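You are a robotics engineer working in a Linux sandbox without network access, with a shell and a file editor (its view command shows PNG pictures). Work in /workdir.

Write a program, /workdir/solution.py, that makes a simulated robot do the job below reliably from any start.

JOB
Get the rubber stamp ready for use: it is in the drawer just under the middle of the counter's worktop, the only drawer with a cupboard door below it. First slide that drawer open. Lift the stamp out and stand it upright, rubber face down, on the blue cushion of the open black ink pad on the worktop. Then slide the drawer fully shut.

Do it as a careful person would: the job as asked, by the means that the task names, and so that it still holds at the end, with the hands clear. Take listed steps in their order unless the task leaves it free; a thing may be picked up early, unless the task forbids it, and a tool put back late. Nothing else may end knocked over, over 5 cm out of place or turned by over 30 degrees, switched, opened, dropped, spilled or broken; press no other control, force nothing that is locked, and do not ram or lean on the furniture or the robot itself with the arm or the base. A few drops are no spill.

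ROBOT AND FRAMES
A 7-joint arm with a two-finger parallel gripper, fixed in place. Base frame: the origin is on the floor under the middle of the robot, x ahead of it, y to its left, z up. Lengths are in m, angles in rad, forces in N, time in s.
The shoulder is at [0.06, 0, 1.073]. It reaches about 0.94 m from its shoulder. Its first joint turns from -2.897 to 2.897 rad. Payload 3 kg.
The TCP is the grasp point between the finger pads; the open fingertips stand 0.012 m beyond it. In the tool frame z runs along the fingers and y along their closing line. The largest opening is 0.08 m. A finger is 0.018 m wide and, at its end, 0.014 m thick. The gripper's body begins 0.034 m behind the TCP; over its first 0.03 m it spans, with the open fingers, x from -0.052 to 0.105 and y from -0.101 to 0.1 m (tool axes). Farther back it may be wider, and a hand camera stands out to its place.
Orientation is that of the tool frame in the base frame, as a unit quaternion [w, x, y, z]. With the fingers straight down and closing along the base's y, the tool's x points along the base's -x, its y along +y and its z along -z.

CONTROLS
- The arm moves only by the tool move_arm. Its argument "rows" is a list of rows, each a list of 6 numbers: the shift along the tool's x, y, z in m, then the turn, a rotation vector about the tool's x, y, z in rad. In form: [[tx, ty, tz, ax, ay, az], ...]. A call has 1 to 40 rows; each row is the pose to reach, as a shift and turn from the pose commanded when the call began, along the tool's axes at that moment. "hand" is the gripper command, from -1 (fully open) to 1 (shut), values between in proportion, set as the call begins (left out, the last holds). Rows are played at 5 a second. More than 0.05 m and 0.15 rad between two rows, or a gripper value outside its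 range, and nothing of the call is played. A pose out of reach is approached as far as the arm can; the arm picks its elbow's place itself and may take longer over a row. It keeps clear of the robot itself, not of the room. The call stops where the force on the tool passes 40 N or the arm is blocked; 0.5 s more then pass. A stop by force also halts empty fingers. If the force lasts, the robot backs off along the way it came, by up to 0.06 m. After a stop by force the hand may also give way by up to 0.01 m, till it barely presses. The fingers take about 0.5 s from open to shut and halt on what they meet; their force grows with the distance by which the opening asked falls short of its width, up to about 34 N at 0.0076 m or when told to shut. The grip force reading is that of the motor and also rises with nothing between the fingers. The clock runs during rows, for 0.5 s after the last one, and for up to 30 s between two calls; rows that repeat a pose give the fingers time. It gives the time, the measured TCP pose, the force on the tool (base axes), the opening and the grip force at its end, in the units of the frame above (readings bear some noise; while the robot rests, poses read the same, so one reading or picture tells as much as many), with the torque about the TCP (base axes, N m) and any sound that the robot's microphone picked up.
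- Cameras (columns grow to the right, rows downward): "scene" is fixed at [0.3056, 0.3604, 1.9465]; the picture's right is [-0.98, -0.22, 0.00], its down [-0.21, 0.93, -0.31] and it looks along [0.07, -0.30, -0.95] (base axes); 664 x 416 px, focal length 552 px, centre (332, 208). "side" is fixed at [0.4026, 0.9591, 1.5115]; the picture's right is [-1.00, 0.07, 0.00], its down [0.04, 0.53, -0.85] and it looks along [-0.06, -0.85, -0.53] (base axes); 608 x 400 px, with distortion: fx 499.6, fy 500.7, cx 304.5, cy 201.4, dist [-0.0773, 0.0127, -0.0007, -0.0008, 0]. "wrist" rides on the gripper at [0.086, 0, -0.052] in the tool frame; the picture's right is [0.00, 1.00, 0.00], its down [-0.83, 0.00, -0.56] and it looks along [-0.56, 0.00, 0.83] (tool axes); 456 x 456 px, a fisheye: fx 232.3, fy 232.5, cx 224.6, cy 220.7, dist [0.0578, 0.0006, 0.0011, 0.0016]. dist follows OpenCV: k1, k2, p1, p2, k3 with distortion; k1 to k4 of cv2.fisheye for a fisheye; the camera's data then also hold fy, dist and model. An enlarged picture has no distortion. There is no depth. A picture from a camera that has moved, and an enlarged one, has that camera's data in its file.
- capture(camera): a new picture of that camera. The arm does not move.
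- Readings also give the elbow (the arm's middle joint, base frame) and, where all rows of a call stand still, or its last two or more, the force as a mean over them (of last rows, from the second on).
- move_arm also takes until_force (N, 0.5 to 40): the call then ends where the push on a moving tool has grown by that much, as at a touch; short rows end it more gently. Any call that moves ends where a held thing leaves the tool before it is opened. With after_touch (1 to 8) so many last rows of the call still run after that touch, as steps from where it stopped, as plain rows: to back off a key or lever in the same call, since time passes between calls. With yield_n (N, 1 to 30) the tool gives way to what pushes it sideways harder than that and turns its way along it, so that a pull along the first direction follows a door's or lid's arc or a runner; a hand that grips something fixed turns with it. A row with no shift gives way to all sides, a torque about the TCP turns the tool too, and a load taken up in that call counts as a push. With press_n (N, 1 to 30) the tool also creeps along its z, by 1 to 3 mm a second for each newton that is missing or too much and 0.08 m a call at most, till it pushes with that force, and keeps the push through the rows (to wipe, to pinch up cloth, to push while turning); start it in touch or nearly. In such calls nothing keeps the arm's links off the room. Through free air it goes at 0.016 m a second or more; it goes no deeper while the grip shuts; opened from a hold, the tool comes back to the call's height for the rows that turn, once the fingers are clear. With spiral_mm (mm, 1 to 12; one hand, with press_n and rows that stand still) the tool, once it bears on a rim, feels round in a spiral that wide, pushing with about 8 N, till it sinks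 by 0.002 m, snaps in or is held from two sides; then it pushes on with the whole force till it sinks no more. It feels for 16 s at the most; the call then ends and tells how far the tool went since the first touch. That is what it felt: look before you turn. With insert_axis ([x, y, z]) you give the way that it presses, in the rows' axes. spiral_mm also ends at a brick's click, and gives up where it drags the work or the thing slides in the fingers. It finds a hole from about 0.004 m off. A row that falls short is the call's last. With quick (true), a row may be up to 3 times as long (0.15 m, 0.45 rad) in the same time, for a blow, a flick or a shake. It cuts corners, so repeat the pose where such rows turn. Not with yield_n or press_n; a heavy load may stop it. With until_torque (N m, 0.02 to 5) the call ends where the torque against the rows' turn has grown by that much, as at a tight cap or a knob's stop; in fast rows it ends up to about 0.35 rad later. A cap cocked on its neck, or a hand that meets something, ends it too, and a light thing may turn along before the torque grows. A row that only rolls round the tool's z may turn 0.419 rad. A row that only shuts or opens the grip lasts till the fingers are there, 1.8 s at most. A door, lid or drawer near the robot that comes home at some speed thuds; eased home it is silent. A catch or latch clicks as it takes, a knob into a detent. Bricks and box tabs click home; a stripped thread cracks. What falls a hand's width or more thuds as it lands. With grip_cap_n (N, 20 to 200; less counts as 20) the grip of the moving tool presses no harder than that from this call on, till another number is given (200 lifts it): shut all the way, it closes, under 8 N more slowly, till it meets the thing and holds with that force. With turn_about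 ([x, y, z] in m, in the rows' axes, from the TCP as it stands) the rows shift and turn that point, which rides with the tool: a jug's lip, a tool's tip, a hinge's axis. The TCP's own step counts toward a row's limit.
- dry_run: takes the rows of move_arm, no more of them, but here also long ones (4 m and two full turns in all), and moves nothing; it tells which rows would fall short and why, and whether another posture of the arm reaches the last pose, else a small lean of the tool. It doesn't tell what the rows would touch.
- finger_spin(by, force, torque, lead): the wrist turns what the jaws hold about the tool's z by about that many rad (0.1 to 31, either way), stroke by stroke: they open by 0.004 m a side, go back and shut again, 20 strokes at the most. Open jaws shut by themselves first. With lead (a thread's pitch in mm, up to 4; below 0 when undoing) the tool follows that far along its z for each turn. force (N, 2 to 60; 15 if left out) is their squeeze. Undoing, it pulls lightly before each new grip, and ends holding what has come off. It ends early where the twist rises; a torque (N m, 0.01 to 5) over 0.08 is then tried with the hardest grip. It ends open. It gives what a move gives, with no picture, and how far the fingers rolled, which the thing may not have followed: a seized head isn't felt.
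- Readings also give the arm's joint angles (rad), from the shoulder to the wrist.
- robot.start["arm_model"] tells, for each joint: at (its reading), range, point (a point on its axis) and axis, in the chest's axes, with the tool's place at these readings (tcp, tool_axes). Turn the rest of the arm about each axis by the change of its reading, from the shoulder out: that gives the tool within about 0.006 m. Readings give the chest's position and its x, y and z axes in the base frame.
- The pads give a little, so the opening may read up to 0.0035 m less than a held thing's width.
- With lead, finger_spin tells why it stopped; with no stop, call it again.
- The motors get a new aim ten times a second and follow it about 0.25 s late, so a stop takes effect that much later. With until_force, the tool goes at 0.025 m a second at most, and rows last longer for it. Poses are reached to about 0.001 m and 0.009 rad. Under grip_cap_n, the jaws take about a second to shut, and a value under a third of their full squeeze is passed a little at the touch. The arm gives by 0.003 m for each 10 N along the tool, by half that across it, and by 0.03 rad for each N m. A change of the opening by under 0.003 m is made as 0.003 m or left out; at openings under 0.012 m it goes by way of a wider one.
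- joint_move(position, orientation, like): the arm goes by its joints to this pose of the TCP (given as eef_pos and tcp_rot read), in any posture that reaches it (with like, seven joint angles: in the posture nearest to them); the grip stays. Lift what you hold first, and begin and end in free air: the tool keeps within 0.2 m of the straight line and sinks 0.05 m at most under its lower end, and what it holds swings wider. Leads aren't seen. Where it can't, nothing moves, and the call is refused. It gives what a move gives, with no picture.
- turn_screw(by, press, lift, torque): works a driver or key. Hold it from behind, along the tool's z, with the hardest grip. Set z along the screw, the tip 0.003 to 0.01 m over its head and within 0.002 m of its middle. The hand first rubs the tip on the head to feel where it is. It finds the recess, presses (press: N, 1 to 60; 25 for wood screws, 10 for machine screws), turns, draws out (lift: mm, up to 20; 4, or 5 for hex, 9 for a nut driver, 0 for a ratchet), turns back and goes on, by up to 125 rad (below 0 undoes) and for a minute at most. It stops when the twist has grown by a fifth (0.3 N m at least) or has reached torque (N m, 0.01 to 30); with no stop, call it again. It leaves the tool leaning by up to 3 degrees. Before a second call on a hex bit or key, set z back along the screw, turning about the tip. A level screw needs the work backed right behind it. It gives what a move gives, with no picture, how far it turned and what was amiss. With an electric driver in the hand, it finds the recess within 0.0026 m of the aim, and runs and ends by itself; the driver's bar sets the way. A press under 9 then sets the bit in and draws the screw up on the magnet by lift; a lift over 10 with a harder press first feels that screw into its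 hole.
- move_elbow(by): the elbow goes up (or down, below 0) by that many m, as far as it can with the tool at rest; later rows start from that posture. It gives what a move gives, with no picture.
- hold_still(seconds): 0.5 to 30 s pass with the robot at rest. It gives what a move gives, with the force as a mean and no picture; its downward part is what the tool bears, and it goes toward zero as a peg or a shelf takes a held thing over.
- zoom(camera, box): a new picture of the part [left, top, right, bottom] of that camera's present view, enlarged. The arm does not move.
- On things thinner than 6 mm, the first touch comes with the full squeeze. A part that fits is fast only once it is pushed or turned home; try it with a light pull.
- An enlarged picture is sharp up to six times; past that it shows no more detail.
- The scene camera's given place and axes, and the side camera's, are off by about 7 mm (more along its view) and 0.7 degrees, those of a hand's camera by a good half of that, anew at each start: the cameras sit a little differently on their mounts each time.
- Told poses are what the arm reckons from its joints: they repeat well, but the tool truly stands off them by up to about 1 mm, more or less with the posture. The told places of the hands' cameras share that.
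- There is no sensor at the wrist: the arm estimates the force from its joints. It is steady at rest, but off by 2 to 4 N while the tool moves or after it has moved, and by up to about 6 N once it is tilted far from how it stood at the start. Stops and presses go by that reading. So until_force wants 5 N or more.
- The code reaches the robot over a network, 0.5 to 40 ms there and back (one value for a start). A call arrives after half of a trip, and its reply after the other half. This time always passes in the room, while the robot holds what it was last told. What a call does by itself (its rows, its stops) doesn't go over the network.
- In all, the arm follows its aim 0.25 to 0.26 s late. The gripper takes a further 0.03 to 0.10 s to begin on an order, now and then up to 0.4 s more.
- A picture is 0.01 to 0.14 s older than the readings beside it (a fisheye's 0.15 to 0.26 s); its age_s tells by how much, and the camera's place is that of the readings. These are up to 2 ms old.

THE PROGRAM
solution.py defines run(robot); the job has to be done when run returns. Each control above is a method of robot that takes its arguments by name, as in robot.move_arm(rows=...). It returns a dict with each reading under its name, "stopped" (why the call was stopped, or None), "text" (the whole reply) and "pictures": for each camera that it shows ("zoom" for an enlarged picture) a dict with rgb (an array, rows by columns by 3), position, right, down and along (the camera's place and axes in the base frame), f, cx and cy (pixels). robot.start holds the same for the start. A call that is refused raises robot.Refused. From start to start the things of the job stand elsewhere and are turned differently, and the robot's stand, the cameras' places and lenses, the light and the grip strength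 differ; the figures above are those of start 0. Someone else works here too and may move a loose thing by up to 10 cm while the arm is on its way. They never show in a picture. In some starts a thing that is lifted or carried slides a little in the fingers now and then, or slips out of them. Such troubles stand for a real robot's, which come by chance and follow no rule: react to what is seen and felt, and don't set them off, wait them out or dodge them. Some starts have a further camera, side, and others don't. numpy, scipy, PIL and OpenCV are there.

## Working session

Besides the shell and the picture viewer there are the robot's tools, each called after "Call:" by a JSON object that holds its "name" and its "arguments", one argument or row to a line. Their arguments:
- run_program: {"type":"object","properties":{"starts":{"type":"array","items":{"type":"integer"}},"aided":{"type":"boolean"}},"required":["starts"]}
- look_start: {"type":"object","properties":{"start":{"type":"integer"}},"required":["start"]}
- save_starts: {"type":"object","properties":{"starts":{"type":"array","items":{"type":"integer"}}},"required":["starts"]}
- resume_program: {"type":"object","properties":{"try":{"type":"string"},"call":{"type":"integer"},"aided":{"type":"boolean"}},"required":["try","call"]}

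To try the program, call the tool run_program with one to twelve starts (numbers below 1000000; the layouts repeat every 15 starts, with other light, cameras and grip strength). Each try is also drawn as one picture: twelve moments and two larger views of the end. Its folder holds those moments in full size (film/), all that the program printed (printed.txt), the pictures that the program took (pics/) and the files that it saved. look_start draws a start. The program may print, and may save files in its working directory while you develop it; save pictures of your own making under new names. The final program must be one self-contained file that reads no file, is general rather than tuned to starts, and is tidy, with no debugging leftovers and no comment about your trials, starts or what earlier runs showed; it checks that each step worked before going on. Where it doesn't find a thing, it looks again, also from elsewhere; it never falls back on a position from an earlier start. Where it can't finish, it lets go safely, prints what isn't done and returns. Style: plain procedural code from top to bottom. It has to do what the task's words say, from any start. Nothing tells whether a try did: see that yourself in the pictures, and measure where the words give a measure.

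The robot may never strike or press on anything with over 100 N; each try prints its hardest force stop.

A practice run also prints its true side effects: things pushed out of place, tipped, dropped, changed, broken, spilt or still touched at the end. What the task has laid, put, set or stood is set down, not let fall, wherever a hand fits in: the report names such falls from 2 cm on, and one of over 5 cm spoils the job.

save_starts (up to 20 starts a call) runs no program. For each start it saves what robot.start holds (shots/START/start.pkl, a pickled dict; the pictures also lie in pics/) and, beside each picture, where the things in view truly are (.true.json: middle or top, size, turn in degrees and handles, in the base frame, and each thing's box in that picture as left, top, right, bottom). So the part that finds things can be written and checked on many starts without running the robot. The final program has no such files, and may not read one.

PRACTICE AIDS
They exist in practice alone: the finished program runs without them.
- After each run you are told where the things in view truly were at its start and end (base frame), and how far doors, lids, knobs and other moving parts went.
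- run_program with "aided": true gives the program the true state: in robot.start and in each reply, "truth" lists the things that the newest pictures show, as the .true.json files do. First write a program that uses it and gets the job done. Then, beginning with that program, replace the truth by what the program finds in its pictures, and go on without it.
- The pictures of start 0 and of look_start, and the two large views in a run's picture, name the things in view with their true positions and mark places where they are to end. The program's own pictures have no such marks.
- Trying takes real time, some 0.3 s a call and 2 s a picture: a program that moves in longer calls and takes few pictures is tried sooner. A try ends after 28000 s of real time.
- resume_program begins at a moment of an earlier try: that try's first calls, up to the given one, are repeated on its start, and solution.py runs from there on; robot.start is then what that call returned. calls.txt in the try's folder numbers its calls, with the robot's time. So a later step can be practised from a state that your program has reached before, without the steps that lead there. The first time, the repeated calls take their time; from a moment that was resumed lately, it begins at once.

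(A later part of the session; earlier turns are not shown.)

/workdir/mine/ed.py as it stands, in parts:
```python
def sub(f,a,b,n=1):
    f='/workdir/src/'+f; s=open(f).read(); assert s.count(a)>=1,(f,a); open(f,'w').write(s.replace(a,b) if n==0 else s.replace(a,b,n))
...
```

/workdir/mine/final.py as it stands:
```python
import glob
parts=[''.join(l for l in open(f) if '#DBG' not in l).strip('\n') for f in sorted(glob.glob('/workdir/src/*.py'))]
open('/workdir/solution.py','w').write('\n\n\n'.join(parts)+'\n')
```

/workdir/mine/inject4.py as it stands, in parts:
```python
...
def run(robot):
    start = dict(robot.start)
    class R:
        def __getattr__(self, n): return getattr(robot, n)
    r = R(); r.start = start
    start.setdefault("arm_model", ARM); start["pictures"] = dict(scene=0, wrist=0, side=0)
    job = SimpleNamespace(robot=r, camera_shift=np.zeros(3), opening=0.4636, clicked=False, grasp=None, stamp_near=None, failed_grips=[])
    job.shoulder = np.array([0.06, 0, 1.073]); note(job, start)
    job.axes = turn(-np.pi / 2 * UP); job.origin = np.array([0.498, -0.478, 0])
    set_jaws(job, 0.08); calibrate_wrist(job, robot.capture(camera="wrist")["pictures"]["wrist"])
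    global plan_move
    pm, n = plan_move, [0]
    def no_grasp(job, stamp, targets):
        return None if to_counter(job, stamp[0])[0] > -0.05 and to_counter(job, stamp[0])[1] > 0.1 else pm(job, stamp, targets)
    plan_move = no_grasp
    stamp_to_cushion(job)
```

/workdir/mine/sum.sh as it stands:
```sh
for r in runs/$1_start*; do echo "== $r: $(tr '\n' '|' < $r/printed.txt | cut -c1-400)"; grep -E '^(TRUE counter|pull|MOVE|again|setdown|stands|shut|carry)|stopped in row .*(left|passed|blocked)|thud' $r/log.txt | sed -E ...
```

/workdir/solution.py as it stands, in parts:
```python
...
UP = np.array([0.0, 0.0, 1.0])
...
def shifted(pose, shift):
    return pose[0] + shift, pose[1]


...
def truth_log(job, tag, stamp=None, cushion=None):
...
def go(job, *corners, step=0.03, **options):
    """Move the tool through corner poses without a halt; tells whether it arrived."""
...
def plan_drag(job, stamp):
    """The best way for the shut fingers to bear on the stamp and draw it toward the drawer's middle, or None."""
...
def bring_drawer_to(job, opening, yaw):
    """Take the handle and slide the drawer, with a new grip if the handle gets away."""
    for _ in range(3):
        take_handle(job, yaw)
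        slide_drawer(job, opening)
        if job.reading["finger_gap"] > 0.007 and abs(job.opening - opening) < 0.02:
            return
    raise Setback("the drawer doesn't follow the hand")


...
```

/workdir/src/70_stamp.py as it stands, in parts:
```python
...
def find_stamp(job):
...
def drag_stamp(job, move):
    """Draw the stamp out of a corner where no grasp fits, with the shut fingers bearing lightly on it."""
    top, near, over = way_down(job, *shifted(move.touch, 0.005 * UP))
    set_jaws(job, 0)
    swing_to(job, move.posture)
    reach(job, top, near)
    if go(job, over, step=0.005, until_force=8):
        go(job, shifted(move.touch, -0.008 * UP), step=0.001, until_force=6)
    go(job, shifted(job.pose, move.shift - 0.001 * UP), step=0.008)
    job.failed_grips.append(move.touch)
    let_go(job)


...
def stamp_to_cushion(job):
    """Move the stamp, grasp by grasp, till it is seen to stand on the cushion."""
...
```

```bash
cd /workdir && grep -E "^(MOVE|DRAG|TRUE (round))|left the tool" runs/031_start409/log.txt | sed -E 's/np.float64//g; s/q=\[[^]]*\]//; s/  +/ /g; s/\[0.062, 0.032, 0.078\].*//' | cut -c1-130; grep -A 14 "^DRAG" runs/031_start409/log.txt | grep "^go\|^jaws" | sed -E 's/q=\[[^]]*\]//; s/  +/ /g' | cut -c1-230 | head -14
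```

```text
TRUE round [0.648, -0.464, 0.775] [[0.669, -0.472, 0.775]] 69.0000 89 
DRAG 0.2726 [-0.043 0.138 0.808] [ 0.343 0.278 -0.897] 4
TRUE round [0.647, -0.463, 0.775] [[0.668, -0.471, 0.775]] 69.0000 89 
DRAG 0.0765 [-0.03 0.129 0.809] [ 0.564 0.385 -0.731] 4
TRUE round [0.644, -0.46, 0.775] [[0.664, -0.468, 0.775]] 69.0000 89 
DRAG 0.3846 [-0.046 0.133 0.808] [ 0.343 0.278 -0.897] 4
TRUE round [0.641, -0.457, 0.775] [[0.662, -0.465, 0.775]] 70.0000 89 
DRAG 0.0668 [-0.054 0.132 0.808] [ 0.158 0.412 -0.897] 9
TRUE round [0.639, -0.454, 0.775] [[0.659, -0.462, 0.775]] 70.0000 89 
DRAG 0.1521 [-0.056 0.127 0.806] [ 0.076 0.285 -0.955] 12
TRUE round [0.637, -0.453, 0.775] [[0.658, -0.461, 0.775]] 70.0000 89 
DRAG 0.4091 [-0.052 0.127 0.808] [ 0.343 0.278 -0.897] 11
TRUE round [0.636, -0.453, 0.775] [[0.657, -0.46, 0.775]] 70.0000 89 
DRAG 0.1851 [-0.038 0.11 0.806] [ 0.558 0.322 -0.765] 11
TRUE round [0.632, -0.448, 0.775] [[0.653, -0.455, 0.775]] 71.0000 89 
DRAG 0.3640 [-0.062 0.122 0.808] [ 0.158 0.412 -0.897] 23
TRUE round [0.626, -0.439, 0.775] [[0.647, -0.446, 0.775]] 71.0000 89 
DRAG 0.6577 [-0.069 0.115 0.806] [ 0.076 0.285 -0.955] 42
TRUE round [0.625, -0.439, 0.775] [[0.646, -0.446, 0.775]] 72.0000 89 
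DRAG 0.7432 [-0.072 0.115 0.808] [ 0.158 0.412 -0.897] 48
TRUE round [0.624, -0.437, 0.775] [[0.645, -0.444, 0.775]] 72.0000 89 
DRAG 0.5868 [-0.066 0.109 0.808] [ 0.436 0.069 -0.897] 51
TRUE round [0.62, -0.433, 0.775] [[0.641, -0.439, 0.775]] 72.0000 89 
MOVE [-0.17 -0.032 0.775] -0.0002 -0.2434 0.0170 [-0.056 0.323 -0.537 1.754 -0.306 1.016 1.468]
TRUE round [0.503, -0.318, 0.775] [[0.524, -0.325, 0.775]] 72.0000 89 
MOVE [-0.16 -0. 0.759] 1.0000 0.2388 0.0300 [-0.91 0.421 0.434 1.491 -0.246 1.701 -3.29 ]
go [ 0.5 -0.315 0.843] {} -> t=772.6 [0.498, -0.3174, 0.8622] F=[-1.1, -0.5, 0.6] gap=0.0 stopped in row 12: the held thing left t
TRUE round [0.518, -0.236, 0.775] [[0.523, -0.214, 0.775]] -12.0000 89 
MOVE [-0.127 -0.007 0.775] 0.0003 1.0000 0.0300 [-0.401 -0.115 -0.036 2.206 -0.005 1.05 -1.804]
go [ 0.503 -0.292 0.801] {} -> t=824.3 [0.5038, -0.2938, 0.818] F=[0.0, 0.0, 0.6] gap=0.0 stopped in row 5: the held thing left th
TRUE round [0.498, -0.333, 0.798] [[0.498, -0.333, 0.82]] 2.0000 0 
MOVE [ 0.137 -0.477 0.924] 1.0000 0.9311 0.0300 [-0.6 0.001 -0.053 2.07 0. 1.07 0.917]
TRUE round [0.009, -0.623, 0.963] [[0.009, -0.623, 0.985]] -76.0000 0 
jaws 0 {} -> t=130.4 [0.5027, -0.3292, 1.0704] F=[-0.2, -1.0, -0.1] gap=0.0 
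go [ 0.625 -0.421 0.849] {} -> t=134.7 [0.6256, -0.4213, 0.8479] F=[-0.5, -0.1, 1.0] gap=0.0 
go [ 0.636 -0.435 0.813] {'until_force': 8} -> t=137.0 [0.6368, -0.4353, 0.8131] F=[0.3, -0.3, 1.5] gap=0.0 
go [ 0.636 -0.435 0.8 ] {'until_force': 6} -> t=139.9 [0.6372, -0.4346, 0.8071] F=[-0.2, -0.1, 0.5] gap=0.0 stopped in row 12: the force on the tool changed by as much as was asked; the commanded pose now lies on the row's line, a
go [ 0.571 -0.36 0.806] {} -> t=143.0 [0.57, -0.3608, 0.805] F=[-1.2, -0.9, 0.2] gap=0.0 
jaws 0.0100 {} -> t=144.1 [0.57, -0.3608, 0.805] F=[-1.3, -0.9, 0.5] gap=0.0099 
go [ 0.56 -0.346 0.842] {} -> t=145.2 [0.5585, -0.3472, 0.8406] F=[-1.7, -1.4, -1.0] gap=0.0099 
go [ 0.56 -0.346 1.07 ] {} -> t=148.3 [0.5604, -0.3454, 1.0712] F=[-0.1, -0.8, -0.8] gap=0.0099 
jaws 0 {} -> t=182.2 [0.5603, -0.3454, 1.0705] F=[0.1, -0.3, 0.3] gap=0.0 
go [ 0.612 -0.426 0.843] {} -> t=187.5 [0.6119, -0.4272, 0.843] F=[-0.3, -2.2, 0.9] gap=0.0 
go [ 0.627 -0.448 0.814] {'until_force': 8} -> t=189.8 [0.6278, -0.4493, 0.8135] F=[-1.7, -0.5, 1.5] gap=0.0 
go [ 0.627 -0.448 0.801] {'until_force': 6} -> t=192.8 [0.6285, -0.4491, 0.8074] F=[-0.3, 0.0, 0.8] gap=0.0 stopped in row 12: the force on the tool changed by as much as was asked; the commanded pose now lies on the row's line, a
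go [ 0.562 -0.374 0.806] {} -> t=195.9 [0.5618, -0.375, 0.8068] F=[-0.5, -1.9, 1.5] gap=0.0 
jaws 0.0100 {} -> t=197.2 [0.5619, -0.375, 0.8064] F=[-0.8, -0.3, 1.4] gap=0.0099 
```

```bash
cd /workdir && grep -m1 -o "the force on the tool changed by[^\[]*" runs/031_start409/log.txt; python3 - <<'E'
exec(open('/workdir/mine/ed.py').read())
sub('70_stamp.py',"    go(job, shifted(job.pose, move.shift - 0.001 * UP), step=0.008)\n","    go(job, shifted(job.pose, move.shift), step=0.005, press_n=6)\n")
s=open('mine/inject4.py').read()
s=s.replace("    stamp_to_cushion(job)\n","""    for _ in range(3):
        stamp = find_stamp(job); truth_log(job, "round")
        move = plan_drag(job, stamp)
        if move is None: break
        drag_stamp(job, move)
    find_stamp(job); truth_log(job, "round")
""")
open('mine/inject5.py','w').write(s)
E
sh mine/build.sh && cat mine/inject5.py >> solution.py && python3 -m py_compile solution.py && echo built
```

```text
the force on the tool changed by as much as was asked; the commanded pose now lies on the row's line, as far along as the tool got 
the force on the tool changed by as much as was asked; the commanded pose now lies on the row's line, as far along as the tool got"]
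built
```

Call:
{"name": "resume_program", "arguments": {
  "try": "030_start409",
  "call": 48,
  "aided": true
}}

```text
start 409: the program ran to its end; ended at 155 s after 30 calls; force stops 0; side effects: stamp tipped; picture: runs/032_start409/film.png
truly, at the start (base frame, m): left counter cupboard drawer middle [0.498, -0.725, 0.779], slid to 0.0 (shut 0.0, open 0.475); ink pad top [0.009, -0.626, 0.924], turned -76.0 degrees; kitchen scale tare button middle [0.395, -0.592, 0.929], slid to -0.0 (shut 0.0, open 0.002); kitchen scale middle [0.45, -0.678, 0.919], turned -180.0 degrees; ink pad middle [0.044, -0.617, 0.918], turned -76.0 degrees
truly, at the end (base frame, m): left counter cupboard drawer middle [0.498, -0.262, 0.779], slid to 0.4636 (shut 0.0, open 0.475); rubber stamp middle [0.527, -0.325, 0.775], turned 67.0 degrees; ink pad top [0.009, -0.626, 0.924], turned -76.0 degrees; kitchen scale tare button middle [0.395, -0.592, 0.929], slid to -0.0 (shut 0.0, open 0.002); kitchen scale middle [0.45, -0.678, 0.919], turned -180.0 degrees
truly, parts that move: left counter cupboard drawer slides from 0 (shut) to 475 (open) mm: 0 at the start, 0 to 463.6 on the way, 463.6 at the end; kitchen scale tare button slides from 0 (shut) to 2 (open) mm: -0 at the start, -0 to -0 on the way, -0 at the end; left counter cupboard door turns from 0 (shut) to 94 (open) degrees: 0 at the start, 0 to 0 on the way, 0 at the end
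```

```bash
cd /workdir && L=$(ls -d runs/0*_start409 | tail -1); grep -E "^(DRAG|TRUE round)|until_force': 6|press_n" $L/log.txt | sed -E 's/np.float64//g; s/q=\[[^]]*\]//; s/  +/ /g; s/\[0.062, 0.032, 0.078\].*//; s/stopped in row.*changed.*/TOUCH/' | cut -c1-330
```

```text
TRUE round [0.648, -0.464, 0.775] [[0.669, -0.472, 0.775]] 69.0000 89 
DRAG 0.2690 [-0.043 0.138 0.808] [ 0.343 0.278 -0.897] 4
go [ 0.636 -0.435 0.8 ] {'until_force': 6} -> t=113.3 [0.6353, -0.4352, 0.8071] F=[-1.2, -0.8, 2.8] gap=0.0 TOUCH
go [ 0.569 -0.36 0.807] {'press_n': 6} -> t=118.1 [0.572, -0.3635, 0.8067] F=[0.6, -1.8, 13.5] gap=0.0 
TRUE round [0.594, -0.396, 0.775] [[0.614, -0.404, 0.775]] 69.0000 89 
DRAG 1.0000 [-0.093 0.069 0.803] [ 0. 0. -1.] 337
go [ 0.567 -0.385 0.795] {'until_force': 6} -> t=142.3 [0.5674, -0.3853, 0.8019] F=[0.3, 0.4, 2.0] gap=0.0 TOUCH
go [ 0.498 -0.313 0.802] {'press_n': 6} -> t=147.0 [0.4981, -0.3131, 0.8016] F=[0.3, -0.6, 4.1] gap=0.0 
TRUE round [0.527, -0.325, 0.775] [[0.547, -0.333, 0.775]] 67.0000 89 
TRUE round [0.527, -0.325, 0.775] [[0.547, -0.333, 0.775]] 67.0000 89 
```

```bash
cd /workdir && python3 mine/final.py && python3 -m py_compile solution.py && wc -l solution.py && awk 'length>120' solution.py | wc -l && grep -nE 'truth|DBG|TEST|INJECT|log\("' solution.py; python3 -m pyflakes solution.py 2>&1 | head
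```

```text
1189 solution.py
0
python3.13: No module named pyflakes
```

```bash
cd /workdir && sed -n 1,420p solution.py
```

```text
"""Open the middle drawer, stand the rubber stamp on the ink pad's cushion, shut the drawer."""
from contextlib import suppress
from itertools import product
from types import SimpleNamespace

import cv2
import numpy as np
from scipy import ndimage
from scipy.optimize import least_squares
from scipy.spatial.transform import Rotation, Slerp
from scipy.special import expit

UP = np.array([0.0, 0.0, 1.0])

# The counter, in m. Its frame has the origin on the floor under the middle of the shut drawer's
# handle, which is flush with the worktop's edge; u points into the counter, v to the left, z up.
WORKTOP_Z = 0.910
HANDLE_Z = 0.796
FRONT_U = 0.040
FRONT_HALF_WIDTH = 0.243
PLINTH_Z = 0.155
DRAWER_FLOOR_Z = 0.759
DRAWER_HALF_WIDTH = 0.204
DRAWER_TRAVEL = 0.465

# The ink pad's cushion, and the stamp, whose frame is on its rubber face with x along the block.
CUSHION_Z = 0.924
CUSHION_SIZE = np.array([0.102, 0.064])
RUBBER_HALF = np.array([0.029, 0.014])
BLOCK_MIDDLE, BLOCK_HALF = 0.0085 * UP, np.array([0.030, 0.0138, 0.0075])
BLOCK_REACH = np.array([0.031, 0.016, 0.0085])    # half size with the rubber and the label
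LABEL_MIDDLE, LABEL_HALF = np.array([0, 0.016, 0.0097]), np.array([0.024, 0.0005, 0.005])
STEM_Z = np.linspace(0.02, 0.0597, 12)
STEM_RADII = np.interp(STEM_Z, [0.02, 0.034, 0.05, 0.0597], [0.0084, 0.0066, 0.0116, 0.0155])
KNOB, STAMP_MIDDLE = 0.061 * UP, 0.034 * UP

THINGS_Z = 1.005    # top of the taller things on the worktop
CARRY_Z = 1.012     # height of the hand while it carries the stamp
CLEAR_Z = 1.07      # height at which the empty hand is clear of things
MIDDLE_U = -0.16    # middle of the open drawer's uncovered part
REGRIP_AT = 0.15    # opening from which the hand has room to turn on the handle
STAND = np.array([[-0.2, -0.13, 0.68], [0.160, 0.214, 0.74]])    # the robot's stand, in the base frame


class Setback(Exception):
    """A step didn't work out."""


# ---------------------------------------------------------------- geometry

def unit(a):
    return a / np.linalg.norm(a, axis=-1, keepdims=True)


def turn(vector):
    return Rotation.from_rotvec(vector).as_matrix()


def turn_between(first, second):
    """Rotation vector, in base axes, that takes the first orientation to the second."""
    return Rotation.from_matrix(second @ np.swapaxes(first, -1, -2)).as_rotvec()


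def apart(first, second):
    """Distance and angle between two poses."""
    return np.linalg.norm(first[0] - second[0], axis=-1), np.linalg.norm(turn_between(first[1], second[1]), axis=-1)


def shifted(pose, shift):
    return pose[0] + shift, pose[1]


def stack(poses):
    """Arrays of the places and of the orientations in a list of poses."""
    return tuple(map(np.array, zip(*poses)))


def fill_in(corners, count=None, step=0.03):
    """Poses evenly spread along the way through corner poses: so many, or else a step apart at the most."""
    places, rots = stack(corners)
    shifts, twists = apart((places[:-1], rots[:-1]), (places[1:], rots[1:]))
    marks = np.r_[0, np.cumsum(np.maximum(shifts / step, twists / 0.1) + 1e-6)]
    at = np.linspace(0, marks[-1], (count or int(marks[-1]) + 1) + 1)[1:]
    places = np.column_stack([np.interp(at, marks, axis) for axis in places.T])
    return list(zip(places, Slerp(marks, Rotation.from_matrix(rots))(at).as_matrix()))


def pointing(azimuth, tilt=0.0):
    """Fingers down, camera looking toward the azimuth, fingers then tilted toward it."""
    return turn(azimuth * UP) @ turn([0.0, np.pi - tilt, 0.0])


def to_base(job, u, v, z):
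    return job.origin + job.axes @ [u, v, z]


def to_counter(job, points):
    return (points - job.origin) @ job.axes


def heading(direction):
    return np.arctan2(direction[..., 1], direction[..., 0])


# ---------------------------------------------------------------- arm model and clearance

def forward(job, q):
    """Tool places, tool axes, joint points and joint axes for rows of joint angles."""
    model = job.robot.start["arm_model"]
    chest = np.array(job.robot.start["chest position"])
    rot, shift = np.tile(np.eye(3), (len(q), 1, 1)), np.zeros((len(q), 3))
    points, axes = [], []
    for i, (point, axis) in enumerate(zip(chest + model["point"], np.array(model["axis"]))):
        points.append(rot @ point + shift)
        axes.append(rot @ axis)
        rot = rot @ turn((q[:, i:i + 1] - model["at"][i]) * axis)
        shift = points[-1] - rot @ point
    tool = rot @ np.transpose(model["tool_axes"])
    return rot @ (chest + model["tcp"]) + shift, tool, np.stack(points, 1), np.stack(axes, 1)


def inverse(job, q, place, rot, steps, centring=0.0):
    """Joint angles near q that reach the poses, and which of them do."""
    low, high = np.transpose(job.robot.start["arm_model"]["range"])
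    for step in range(steps):
        at, tool, points, axes = forward(job, q)
        error = np.hstack([place - at, 0.3 * turn_between(tool, rot)])
        jac_t = np.concatenate([np.cross(axes, at[:, None] - points), 0.3 * axes], 2)
        jac = jac_t.transpose(0, 2, 1)
        pull = -((2 * q - high - low) / (high - low)) ** 3 * centring * (step < steps - 4)
        wanted = error[:, :, None] - jac @ pull[:, :, None]
        change = pull + (jac_t @ np.linalg.solve(jac @ jac_t + 1e-4 * np.eye(6), wanted))[:, :, 0]
        change /= np.maximum(1, np.abs(change).max(1, keepdims=True) / 0.4)
        q = np.clip(q + change, low, high)
    return q, np.linalg.norm(error, axis=1) < 0.002


def hand_outline():
    """Points on the edges of the gripper's body, cameras and open fingers, in the tool frame."""
    body = product([-0.019, 0.019], np.linspace(-0.101, 0.101, 15), [-0.034, -0.058, -0.083, -0.108])
    sensor = product([-0.052], [-0.017, 0, 0.017], [-0.045, -0.063, -0.082])
    camera = [(x, y, z) for x, z in [(0.074, -0.06), (0.096, -0.048), (0.109, -0.07), (0.09, -0.084)]
              for y in (-0.015, 0.015)]
    boss = product([-0.025, 0.025], [-0.09, -0.065], [-0.13, -0.15])
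    fingers = [(0, side * y, z) for side in (-1, 1) for y, z in [(0.044, -0.008), (0.056, -0.025)]]
    return np.array([*body, *sensor, *camera, *boss, *fingers])


def box_distance(points, boxes):
    boxes = np.array(boxes, float)
    outside = [np.maximum(np.maximum(low - points, points - high), 0) for low, high in boxes]
    return np.sqrt(np.min([np.einsum("...i,...i", d, d) for d in outside], 0))


def furniture(opening, things_z=CUSHION_Z):
    """Boxes, in the counter's frame, of the worktop with things up to a height, the cabinet and the drawer."""
    front, side = FRONT_U - opening, DRAWER_HALF_WIDTH
    return [
        [(0, -2, 0.87), (1, 2, WORKTOP_Z)],
        [(0.03, -2, 0.87), (1, 2, things_z)],
        [(0, -2, 0), (1, -0.38, 0.87)], [(0, 0.38, 0), (1, 2, 0.87)],
        [(FRONT_U, -2, 0), (1, -side, 0.87)], [(FRONT_U, side, 0), (1, 2, 0.87)],
        [(FRONT_U, -side, 0), (1, side, 0.72)],
        [(front, -side, 0.72), (1, side, DRAWER_FLOOR_Z)],
        [(front, -side - 0.016, 0.72), (1, -side, 0.845)],
        [(front, side, 0.72), (1, side + 0.016, 0.845)],
        [(front, -0.238, 0.72), (front + 0.027, 0.238, 0.868)]]


def clearance(job, q, boxes):
    """Least distance of the hand and arm from boxes of the furniture and from the robot's own stand."""
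    at, tool, points, axes = forward(job, q)
    elbow, wrist, along, across = points[:, 3], points[:, 4], axes[:, 4], axes[:, 5]
    balls = [(at - back * tool[:, :, 2], 0.046) for back in (0.13, 0.17, 0.21, 0.25)]
    balls += [(wrist + side * across, 0.057) for side in (0.0, 0.04, 0.08)]
    balls += [(wrist + 0.085 * across - back * along, 0.045) for back in (0.07, 0.14)]
    balls += [(wrist - 0.21 * along, 0.068), (wrist - 0.28 * along, 0.068), (elbow, 0.11)]
    hand = at[:, None] + hand_outline() @ tool.transpose(0, 2, 1)
    parts = np.concatenate([np.stack([centre for centre, _ in balls], 1), hand], 1)
    radii = np.r_[[radius for _, radius in balls], np.zeros(hand.shape[1])]
    own = [STAND, [(-0.19, 0.145, 0.7), (-0.14, 0.195, 2.0)]]
    room = np.minimum(box_distance(to_counter(job, parts), boxes), box_distance(parts, own))
    trunk = box_distance(parts, [[(0.02, 0, 0.74), (0.06, 0, 1.07)]]) - 0.1
    return (np.minimum(room, trunk) - radii).min(1)


def follow(job, q, places, rots, openings):
    """The merit of each way (poses along axis 1) when it is begun in the posture q.

    The merit runs from 0 (cannot be done) to 1 (ample room in the joints and around the arm)."""
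    low, high = np.transpose(job.robot.start["arm_model"]["range"])
    q, merit = q.copy(), np.ones(len(q))
    for k, opening in enumerate(np.broadcast_to(openings, places.shape[1])):
        live = np.flatnonzero(merit > 0)
        if len(live) == 0:
            break
        new, reached = inverse(job, q[live], places[live, k], rots[live, k], 5)
        slack = np.minimum(new - low, high - new).min(1)
        merits = [merit[live], reached & (np.abs(new - q[live]).max(1) < 0.5),
                  (slack - 0.08) / 0.3, (new[:, 3] - 0.6) / 0.4,
                  (clearance(job, new, furniture(opening)) - 0.003) / 0.025]
        q[live], merit[live] = new, np.min(merits, 0).clip(0)
    return merit


def rate_ways(job, ways, openings):
    """For each of some lists of poses, the best posture to begin it in, and its merit."""
    places, rots = stack(map(stack, ways))
    wrists = [(0, 1.0, 0.5), (0, 1.0, -2.2), (-1.6, 1.3, 1.0), (-1.6, 1.3, -2.0), (1.6, 1.3, -0.8)]
    way = np.repeat(np.arange(len(places)), len(wrists))
    q = np.zeros((len(way), 7)) + [0, 0.4, 0, 2.0, 0, 0, 0]
    q[:, 0] = heading(places[way, 0] - job.shoulder)
    q[:, 4:] = np.tile(wrists, (len(places), 1))
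    q, reached = inverse(job, q, places[way, 0], rots[way, 0], 30, centring=0.15)
    merit, live = np.zeros(len(q)), reached & (q[:, 1] > -1.0)
    merit[live] = follow(job, q[live], places[way[live]], rots[way[live]], openings)
    ease = np.abs(q[:, 2]) + np.abs(q[:, 4])
    best = (merit * (1 - 0.02 * ease)).reshape(len(places), -1).argmax(1)
    best += np.arange(len(places)) * len(wrists)
    return q[best], merit[best]


# ---------------------------------------------------------------- moving

def measured_pose(job):
    w, x, y, z = job.reading["tcp_rot"]
    return np.array(job.reading["eef_pos"]), Rotation.from_quat([x, y, z, w]).as_matrix()


def note(job, reply, aim=None):
    """Keep the newest readings and the pose that the next rows are counted from."""
    job.reading = reply
    job.clicked = job.clicked or "click" in reply["text"]
    job.pose = measured_pose(job)
    arrived = aim is not None and not reply["stopped"] and np.linalg.norm(job.pose[0] - aim[0]) < 0.006
    if arrived and np.linalg.norm(job.pose[0] - aim[0]) < 0.002:
        job.pose = aim
    return arrived


def as_rows(job, places, rots):
    place, rot = job.pose
    return np.hstack([(places - place) @ rot, Rotation.from_matrix(rot.T @ rots).as_rotvec()]).tolist()


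def go(job, *corners, step=0.03, **options):
    """Move the tool through corner poses without a halt; tells whether it arrived."""
    way = fill_in([job.pose, *corners], step=step)
    for i in range(0, len(way), 40):
        part = way[i:i + 40]
        reply = job.robot.move_arm(rows=as_rows(job, *stack(part)), **options)
        if not note(job, reply, part[-1]):
            return False
    return True


def reach(job, *corners, step=0.03):
    """Move the tool through corner poses, making up a small shortfall at the end."""
    if go(job, *corners, step=step):
        return
    if job.reading["stopped"] or apart(job.pose, corners[-1])[0] > 0.03 or not go(job, corners[-1], step=step):
        raise Setback(job.reading["stopped"] or "the arm fell short of a pose")


def set_jaws(job, gap, **options):
    """Drive the jaws to that opening (0 grips) and give the opening that they come to."""
    reply = job.robot.move_arm(rows=[[0.0] * 6] * 3, hand=max(1 - gap / 0.04, -1.0), **options)
    note(job, reply, job.pose)
    return reply["finger_gap"]


def route_to(job, posture):
    """Joint angles on the roomiest way to a posture, straight or over a raised one; None if there is none."""
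    now = np.array(job.reading["joint angles"])
    route, best = None, -1
    for part, lean, unfold in [(0.5, 0, 0), *product((0.2, 0.5, 0.8), (0.15, 0.35, 0), (0, 0.25, 0.5))]:
        via = now + part * (posture - now) - [0, lean, 0, unfold, 0, 0, 0]
        path = np.vstack([np.linspace(now, via, 13)[1:], np.linspace(via, posture, 13)[1:]])
        rooms = [clearance(job, path[1:-2], furniture(job.opening, z)).min() for z in (CUSHION_Z, THINGS_Z)]
        merit = np.minimum(rooms, 0.04).sum() - 0.01 * (lean + unfold)
        if rooms[0] > 0.002 and merit > best:
            route, best = path, merit
    return route


def swing_to(job, posture):
    """Take the empty hand to a posture by the joints."""
    route = route_to(job, posture)
    if route is None:
        raise Setback("there is no clear way for the arm")
    far = np.abs(posture - job.reading["joint angles"]).max() > 1.0
    for q in route[5::6] if far else route[11::12]:
        place, rot, _, _ = forward(job, q[None])
        x, y, z, w = Rotation.from_matrix(rot[0]).as_quat()
        reply = job.robot.joint_move(position=place[0].tolist(), orientation=[w, x, y, z], like=q.tolist())
        note(job, reply)
        if reply["stopped"]:
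            raise Setback(reply["stopped"])


def view_from(job, poses):
    """Take the empty hand to the first of these poses that it reaches with room to spare, if any."""
    postures, merits = rate_ways(job, [[pose] for pose in poses], job.opening)
    for posture in postures[merits > 0.3]:
        if route_to(job, posture) is not None:
            with suppress(job.robot.Refused):
                swing_to(job, posture)
                return True
    return False


# ---------------------------------------------------------------- pictures

def project(picture, points):
    """Columns and rows of points in a picture; those that it cannot show come out negative."""
    x, y, z = np.moveaxis((points - picture["position"]) @ picture["axes"], -1, 0)
    k = picture.get("dist", np.zeros(5))
    if picture.get("model") == "fisheye":
        radius = np.hypot(x, y) + 1e-9
        angle = np.arctan2(radius, z)
        scale, shown = angle * np.polyval([*k[3::-1], 1], angle ** 2) / radius, angle < 1.0
    else:
        shown = np.hypot(x, y) < 1.5 * z
        z = np.where(shown, z, 1)
        scale = np.polyval([k[4], k[1], k[0], 1], (x * x + y * y) / z ** 2) / z
    columns = picture["cx"] + picture["f"] * x * scale
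    rows = picture["cy"] + picture.get("fy", picture["f"]) * y * scale
    return np.where(shown, columns, -9).astype(np.float32), np.where(shown, rows, -9).astype(np.float32)


def pixel_rays(picture):
    """The direction, in base axes, in which each pixel looks."""
    lens = np.array([[picture["f"], 0, picture["cx"]], [0, picture.get("fy", picture["f"]), picture["cy"]], [0, 0, 1]])
    undistort = cv2.fisheye.undistortPoints if picture.get("model") == "fisheye" else cv2.undistortPoints
    pixels = np.indices(picture["rgb"].shape[:2], float)[::-1].reshape(2, -1).T.copy()
    flat = undistort(pixels[:, None], lens, np.array(picture.get("dist", np.zeros(5)), float))[:, 0]
    return unit(np.column_stack([flat, np.ones(len(flat))]) @ picture["axes"].T).reshape(picture["rgb"].shape)


def sample(picture, image, points):
    """Values of an image at an array of points in the room; NaN where the picture doesn't show them."""
    pixels = project(picture, points.reshape(len(points), -1, 3))
    return cv2.remap(image, *pixels, cv2.INTER_LINEAR, borderValue=np.nan).reshape(points.shape[:-1])


def grid(origin, first, second, first_steps, second_steps):
    return origin + first_steps[:, None, None] * first + second_steps[None, :, None] * second


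def prepare(job, picture, on_hand):
    """The picture with its rays, and with the logarithm of its colours wherever the hand isn't in the way."""
    picture = dict(picture, axes=np.column_stack([picture["right"], picture["down"], picture["along"]]))
    picture["rays"] = pixel_rays(picture)
    picture["log"] = np.log(picture["rgb"].astype(np.float32) + 6)
    if on_hand:
        place, rot = measured_pose(job)
        picture["position"] = picture["position"] + rot @ job.camera_shift
        eye, rays = (picture["position"] - place) @ rot, picture["rays"] @ rot
        _, y, z = np.moveaxis(eye + rays * (0.009 - eye[0]) / np.minimum(rays[..., :1], -1e-3), -1, 0)
        outward = np.abs(y) - job.reading["finger_gap"] / 2
        fingers = (z < 0.013) & (outward > -0.12 * np.abs(y)) & (outward < 0.016 + np.maximum(-z, 0))
        picture["log"][fingers | (z < -0.028) | (picture["rays"] @ picture["along"] < np.cos(1.0))] = np.nan
    return picture


def look(job, camera="wrist"):
    return prepare(job, job.robot.capture(camera=camera)["pictures"][camera], camera == "wrist")


def tint(picture, weights):
    """A contrast between the colours, counted from what is usual in the picture."""
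    contrast = picture["log"] @ np.float32(weights)
    return contrast - np.nanmedian(contrast)


def brightness(picture):
    return picture["log"].mean(2)


def yellowness(picture):
    return picture["log"] @ np.float32([0.4, 0.6, -1])


def grain(picture):
    """How speckled the surroundings of each pixel are."""
    grey = picture["rgb"].mean(2)
    specks = np.abs(cv2.GaussianBlur(grey, (0, 0), 0.8) - cv2.GaussianBlur(grey, (0, 0), 2.0))
    return np.log(cv2.medianBlur(np.uint8((20 * specks).clip(0, 255)), 11) + np.float32(2)) + 0 * brightness(picture)


def calibrate_wrist(job, picture):
    """Find how far the wrist camera sits off its given place, from the outline of the black pads."""
    corners = np.array([(9, 3, 10), (9, 8, 10), (9, 8, -4.3), (-9, 8, -4.3), (-9, 3, -4.3)]) / 1000
    corners[:, 1] += job.reading["finger_gap"] / 2
    edge = np.concatenate([np.linspace(a, b, 14)[2:-2] for a, b in zip(corners, corners[1:])])
    outward = 0.0008 * np.repeat([(0, 0, 1), (0, 1, 0), (0, 1, 0), (-1, 0, 0)], 10, 0)
    sides = [np.vstack([side, side * [1, -1, 1]]) for side in (edge + outward, edge - outward)]
    place, rot = measured_pose(job)
    picture = prepare(job, picture, False)
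    light = cv2.GaussianBlur(brightness(picture), (0, 0), 0.8)
    shift = np.zeros(3)
    for step, count in (0.001, 14), (0.00025, 4):
        shifts = shift + step * np.array(list(product(range(-count, count + 1), repeat=3)))
        outside, inside = (sample(picture, light, place + (side - shifts[:, None]) @ rot.T) for side in sides)
        fits = np.tanh((outside - inside) / 0.6).mean(1)
        shift = shifts[fits.argmax()]
    if fits.max() > 0.6:
        job.camera_shift = shift


# ---------------------------------------------------------------- finding the counter

def strongest_edge(pictures, headings, distances, count):
    """Heading and distance of the worktop's edge that best fit so many of the counter's long level lines."""
    narrow = max(1.2, 0.003 / (distances[1] - distances[0]))
    along = np.arange(-1.0, 1.0, 0.01)
    votes = np.zeros((len(headings), len(distances)))
    for picture in pictures:
        bright, yellow = (cv2.GaussianBlur(image, (3, 3), 0) for image in (brightness(picture), yellowness(picture)))
        lines = [(0, WORKTOP_Z, bright / 0.1, narrow, 1), (0, 0.87, -yellow / 0.04, narrow, 1),
```

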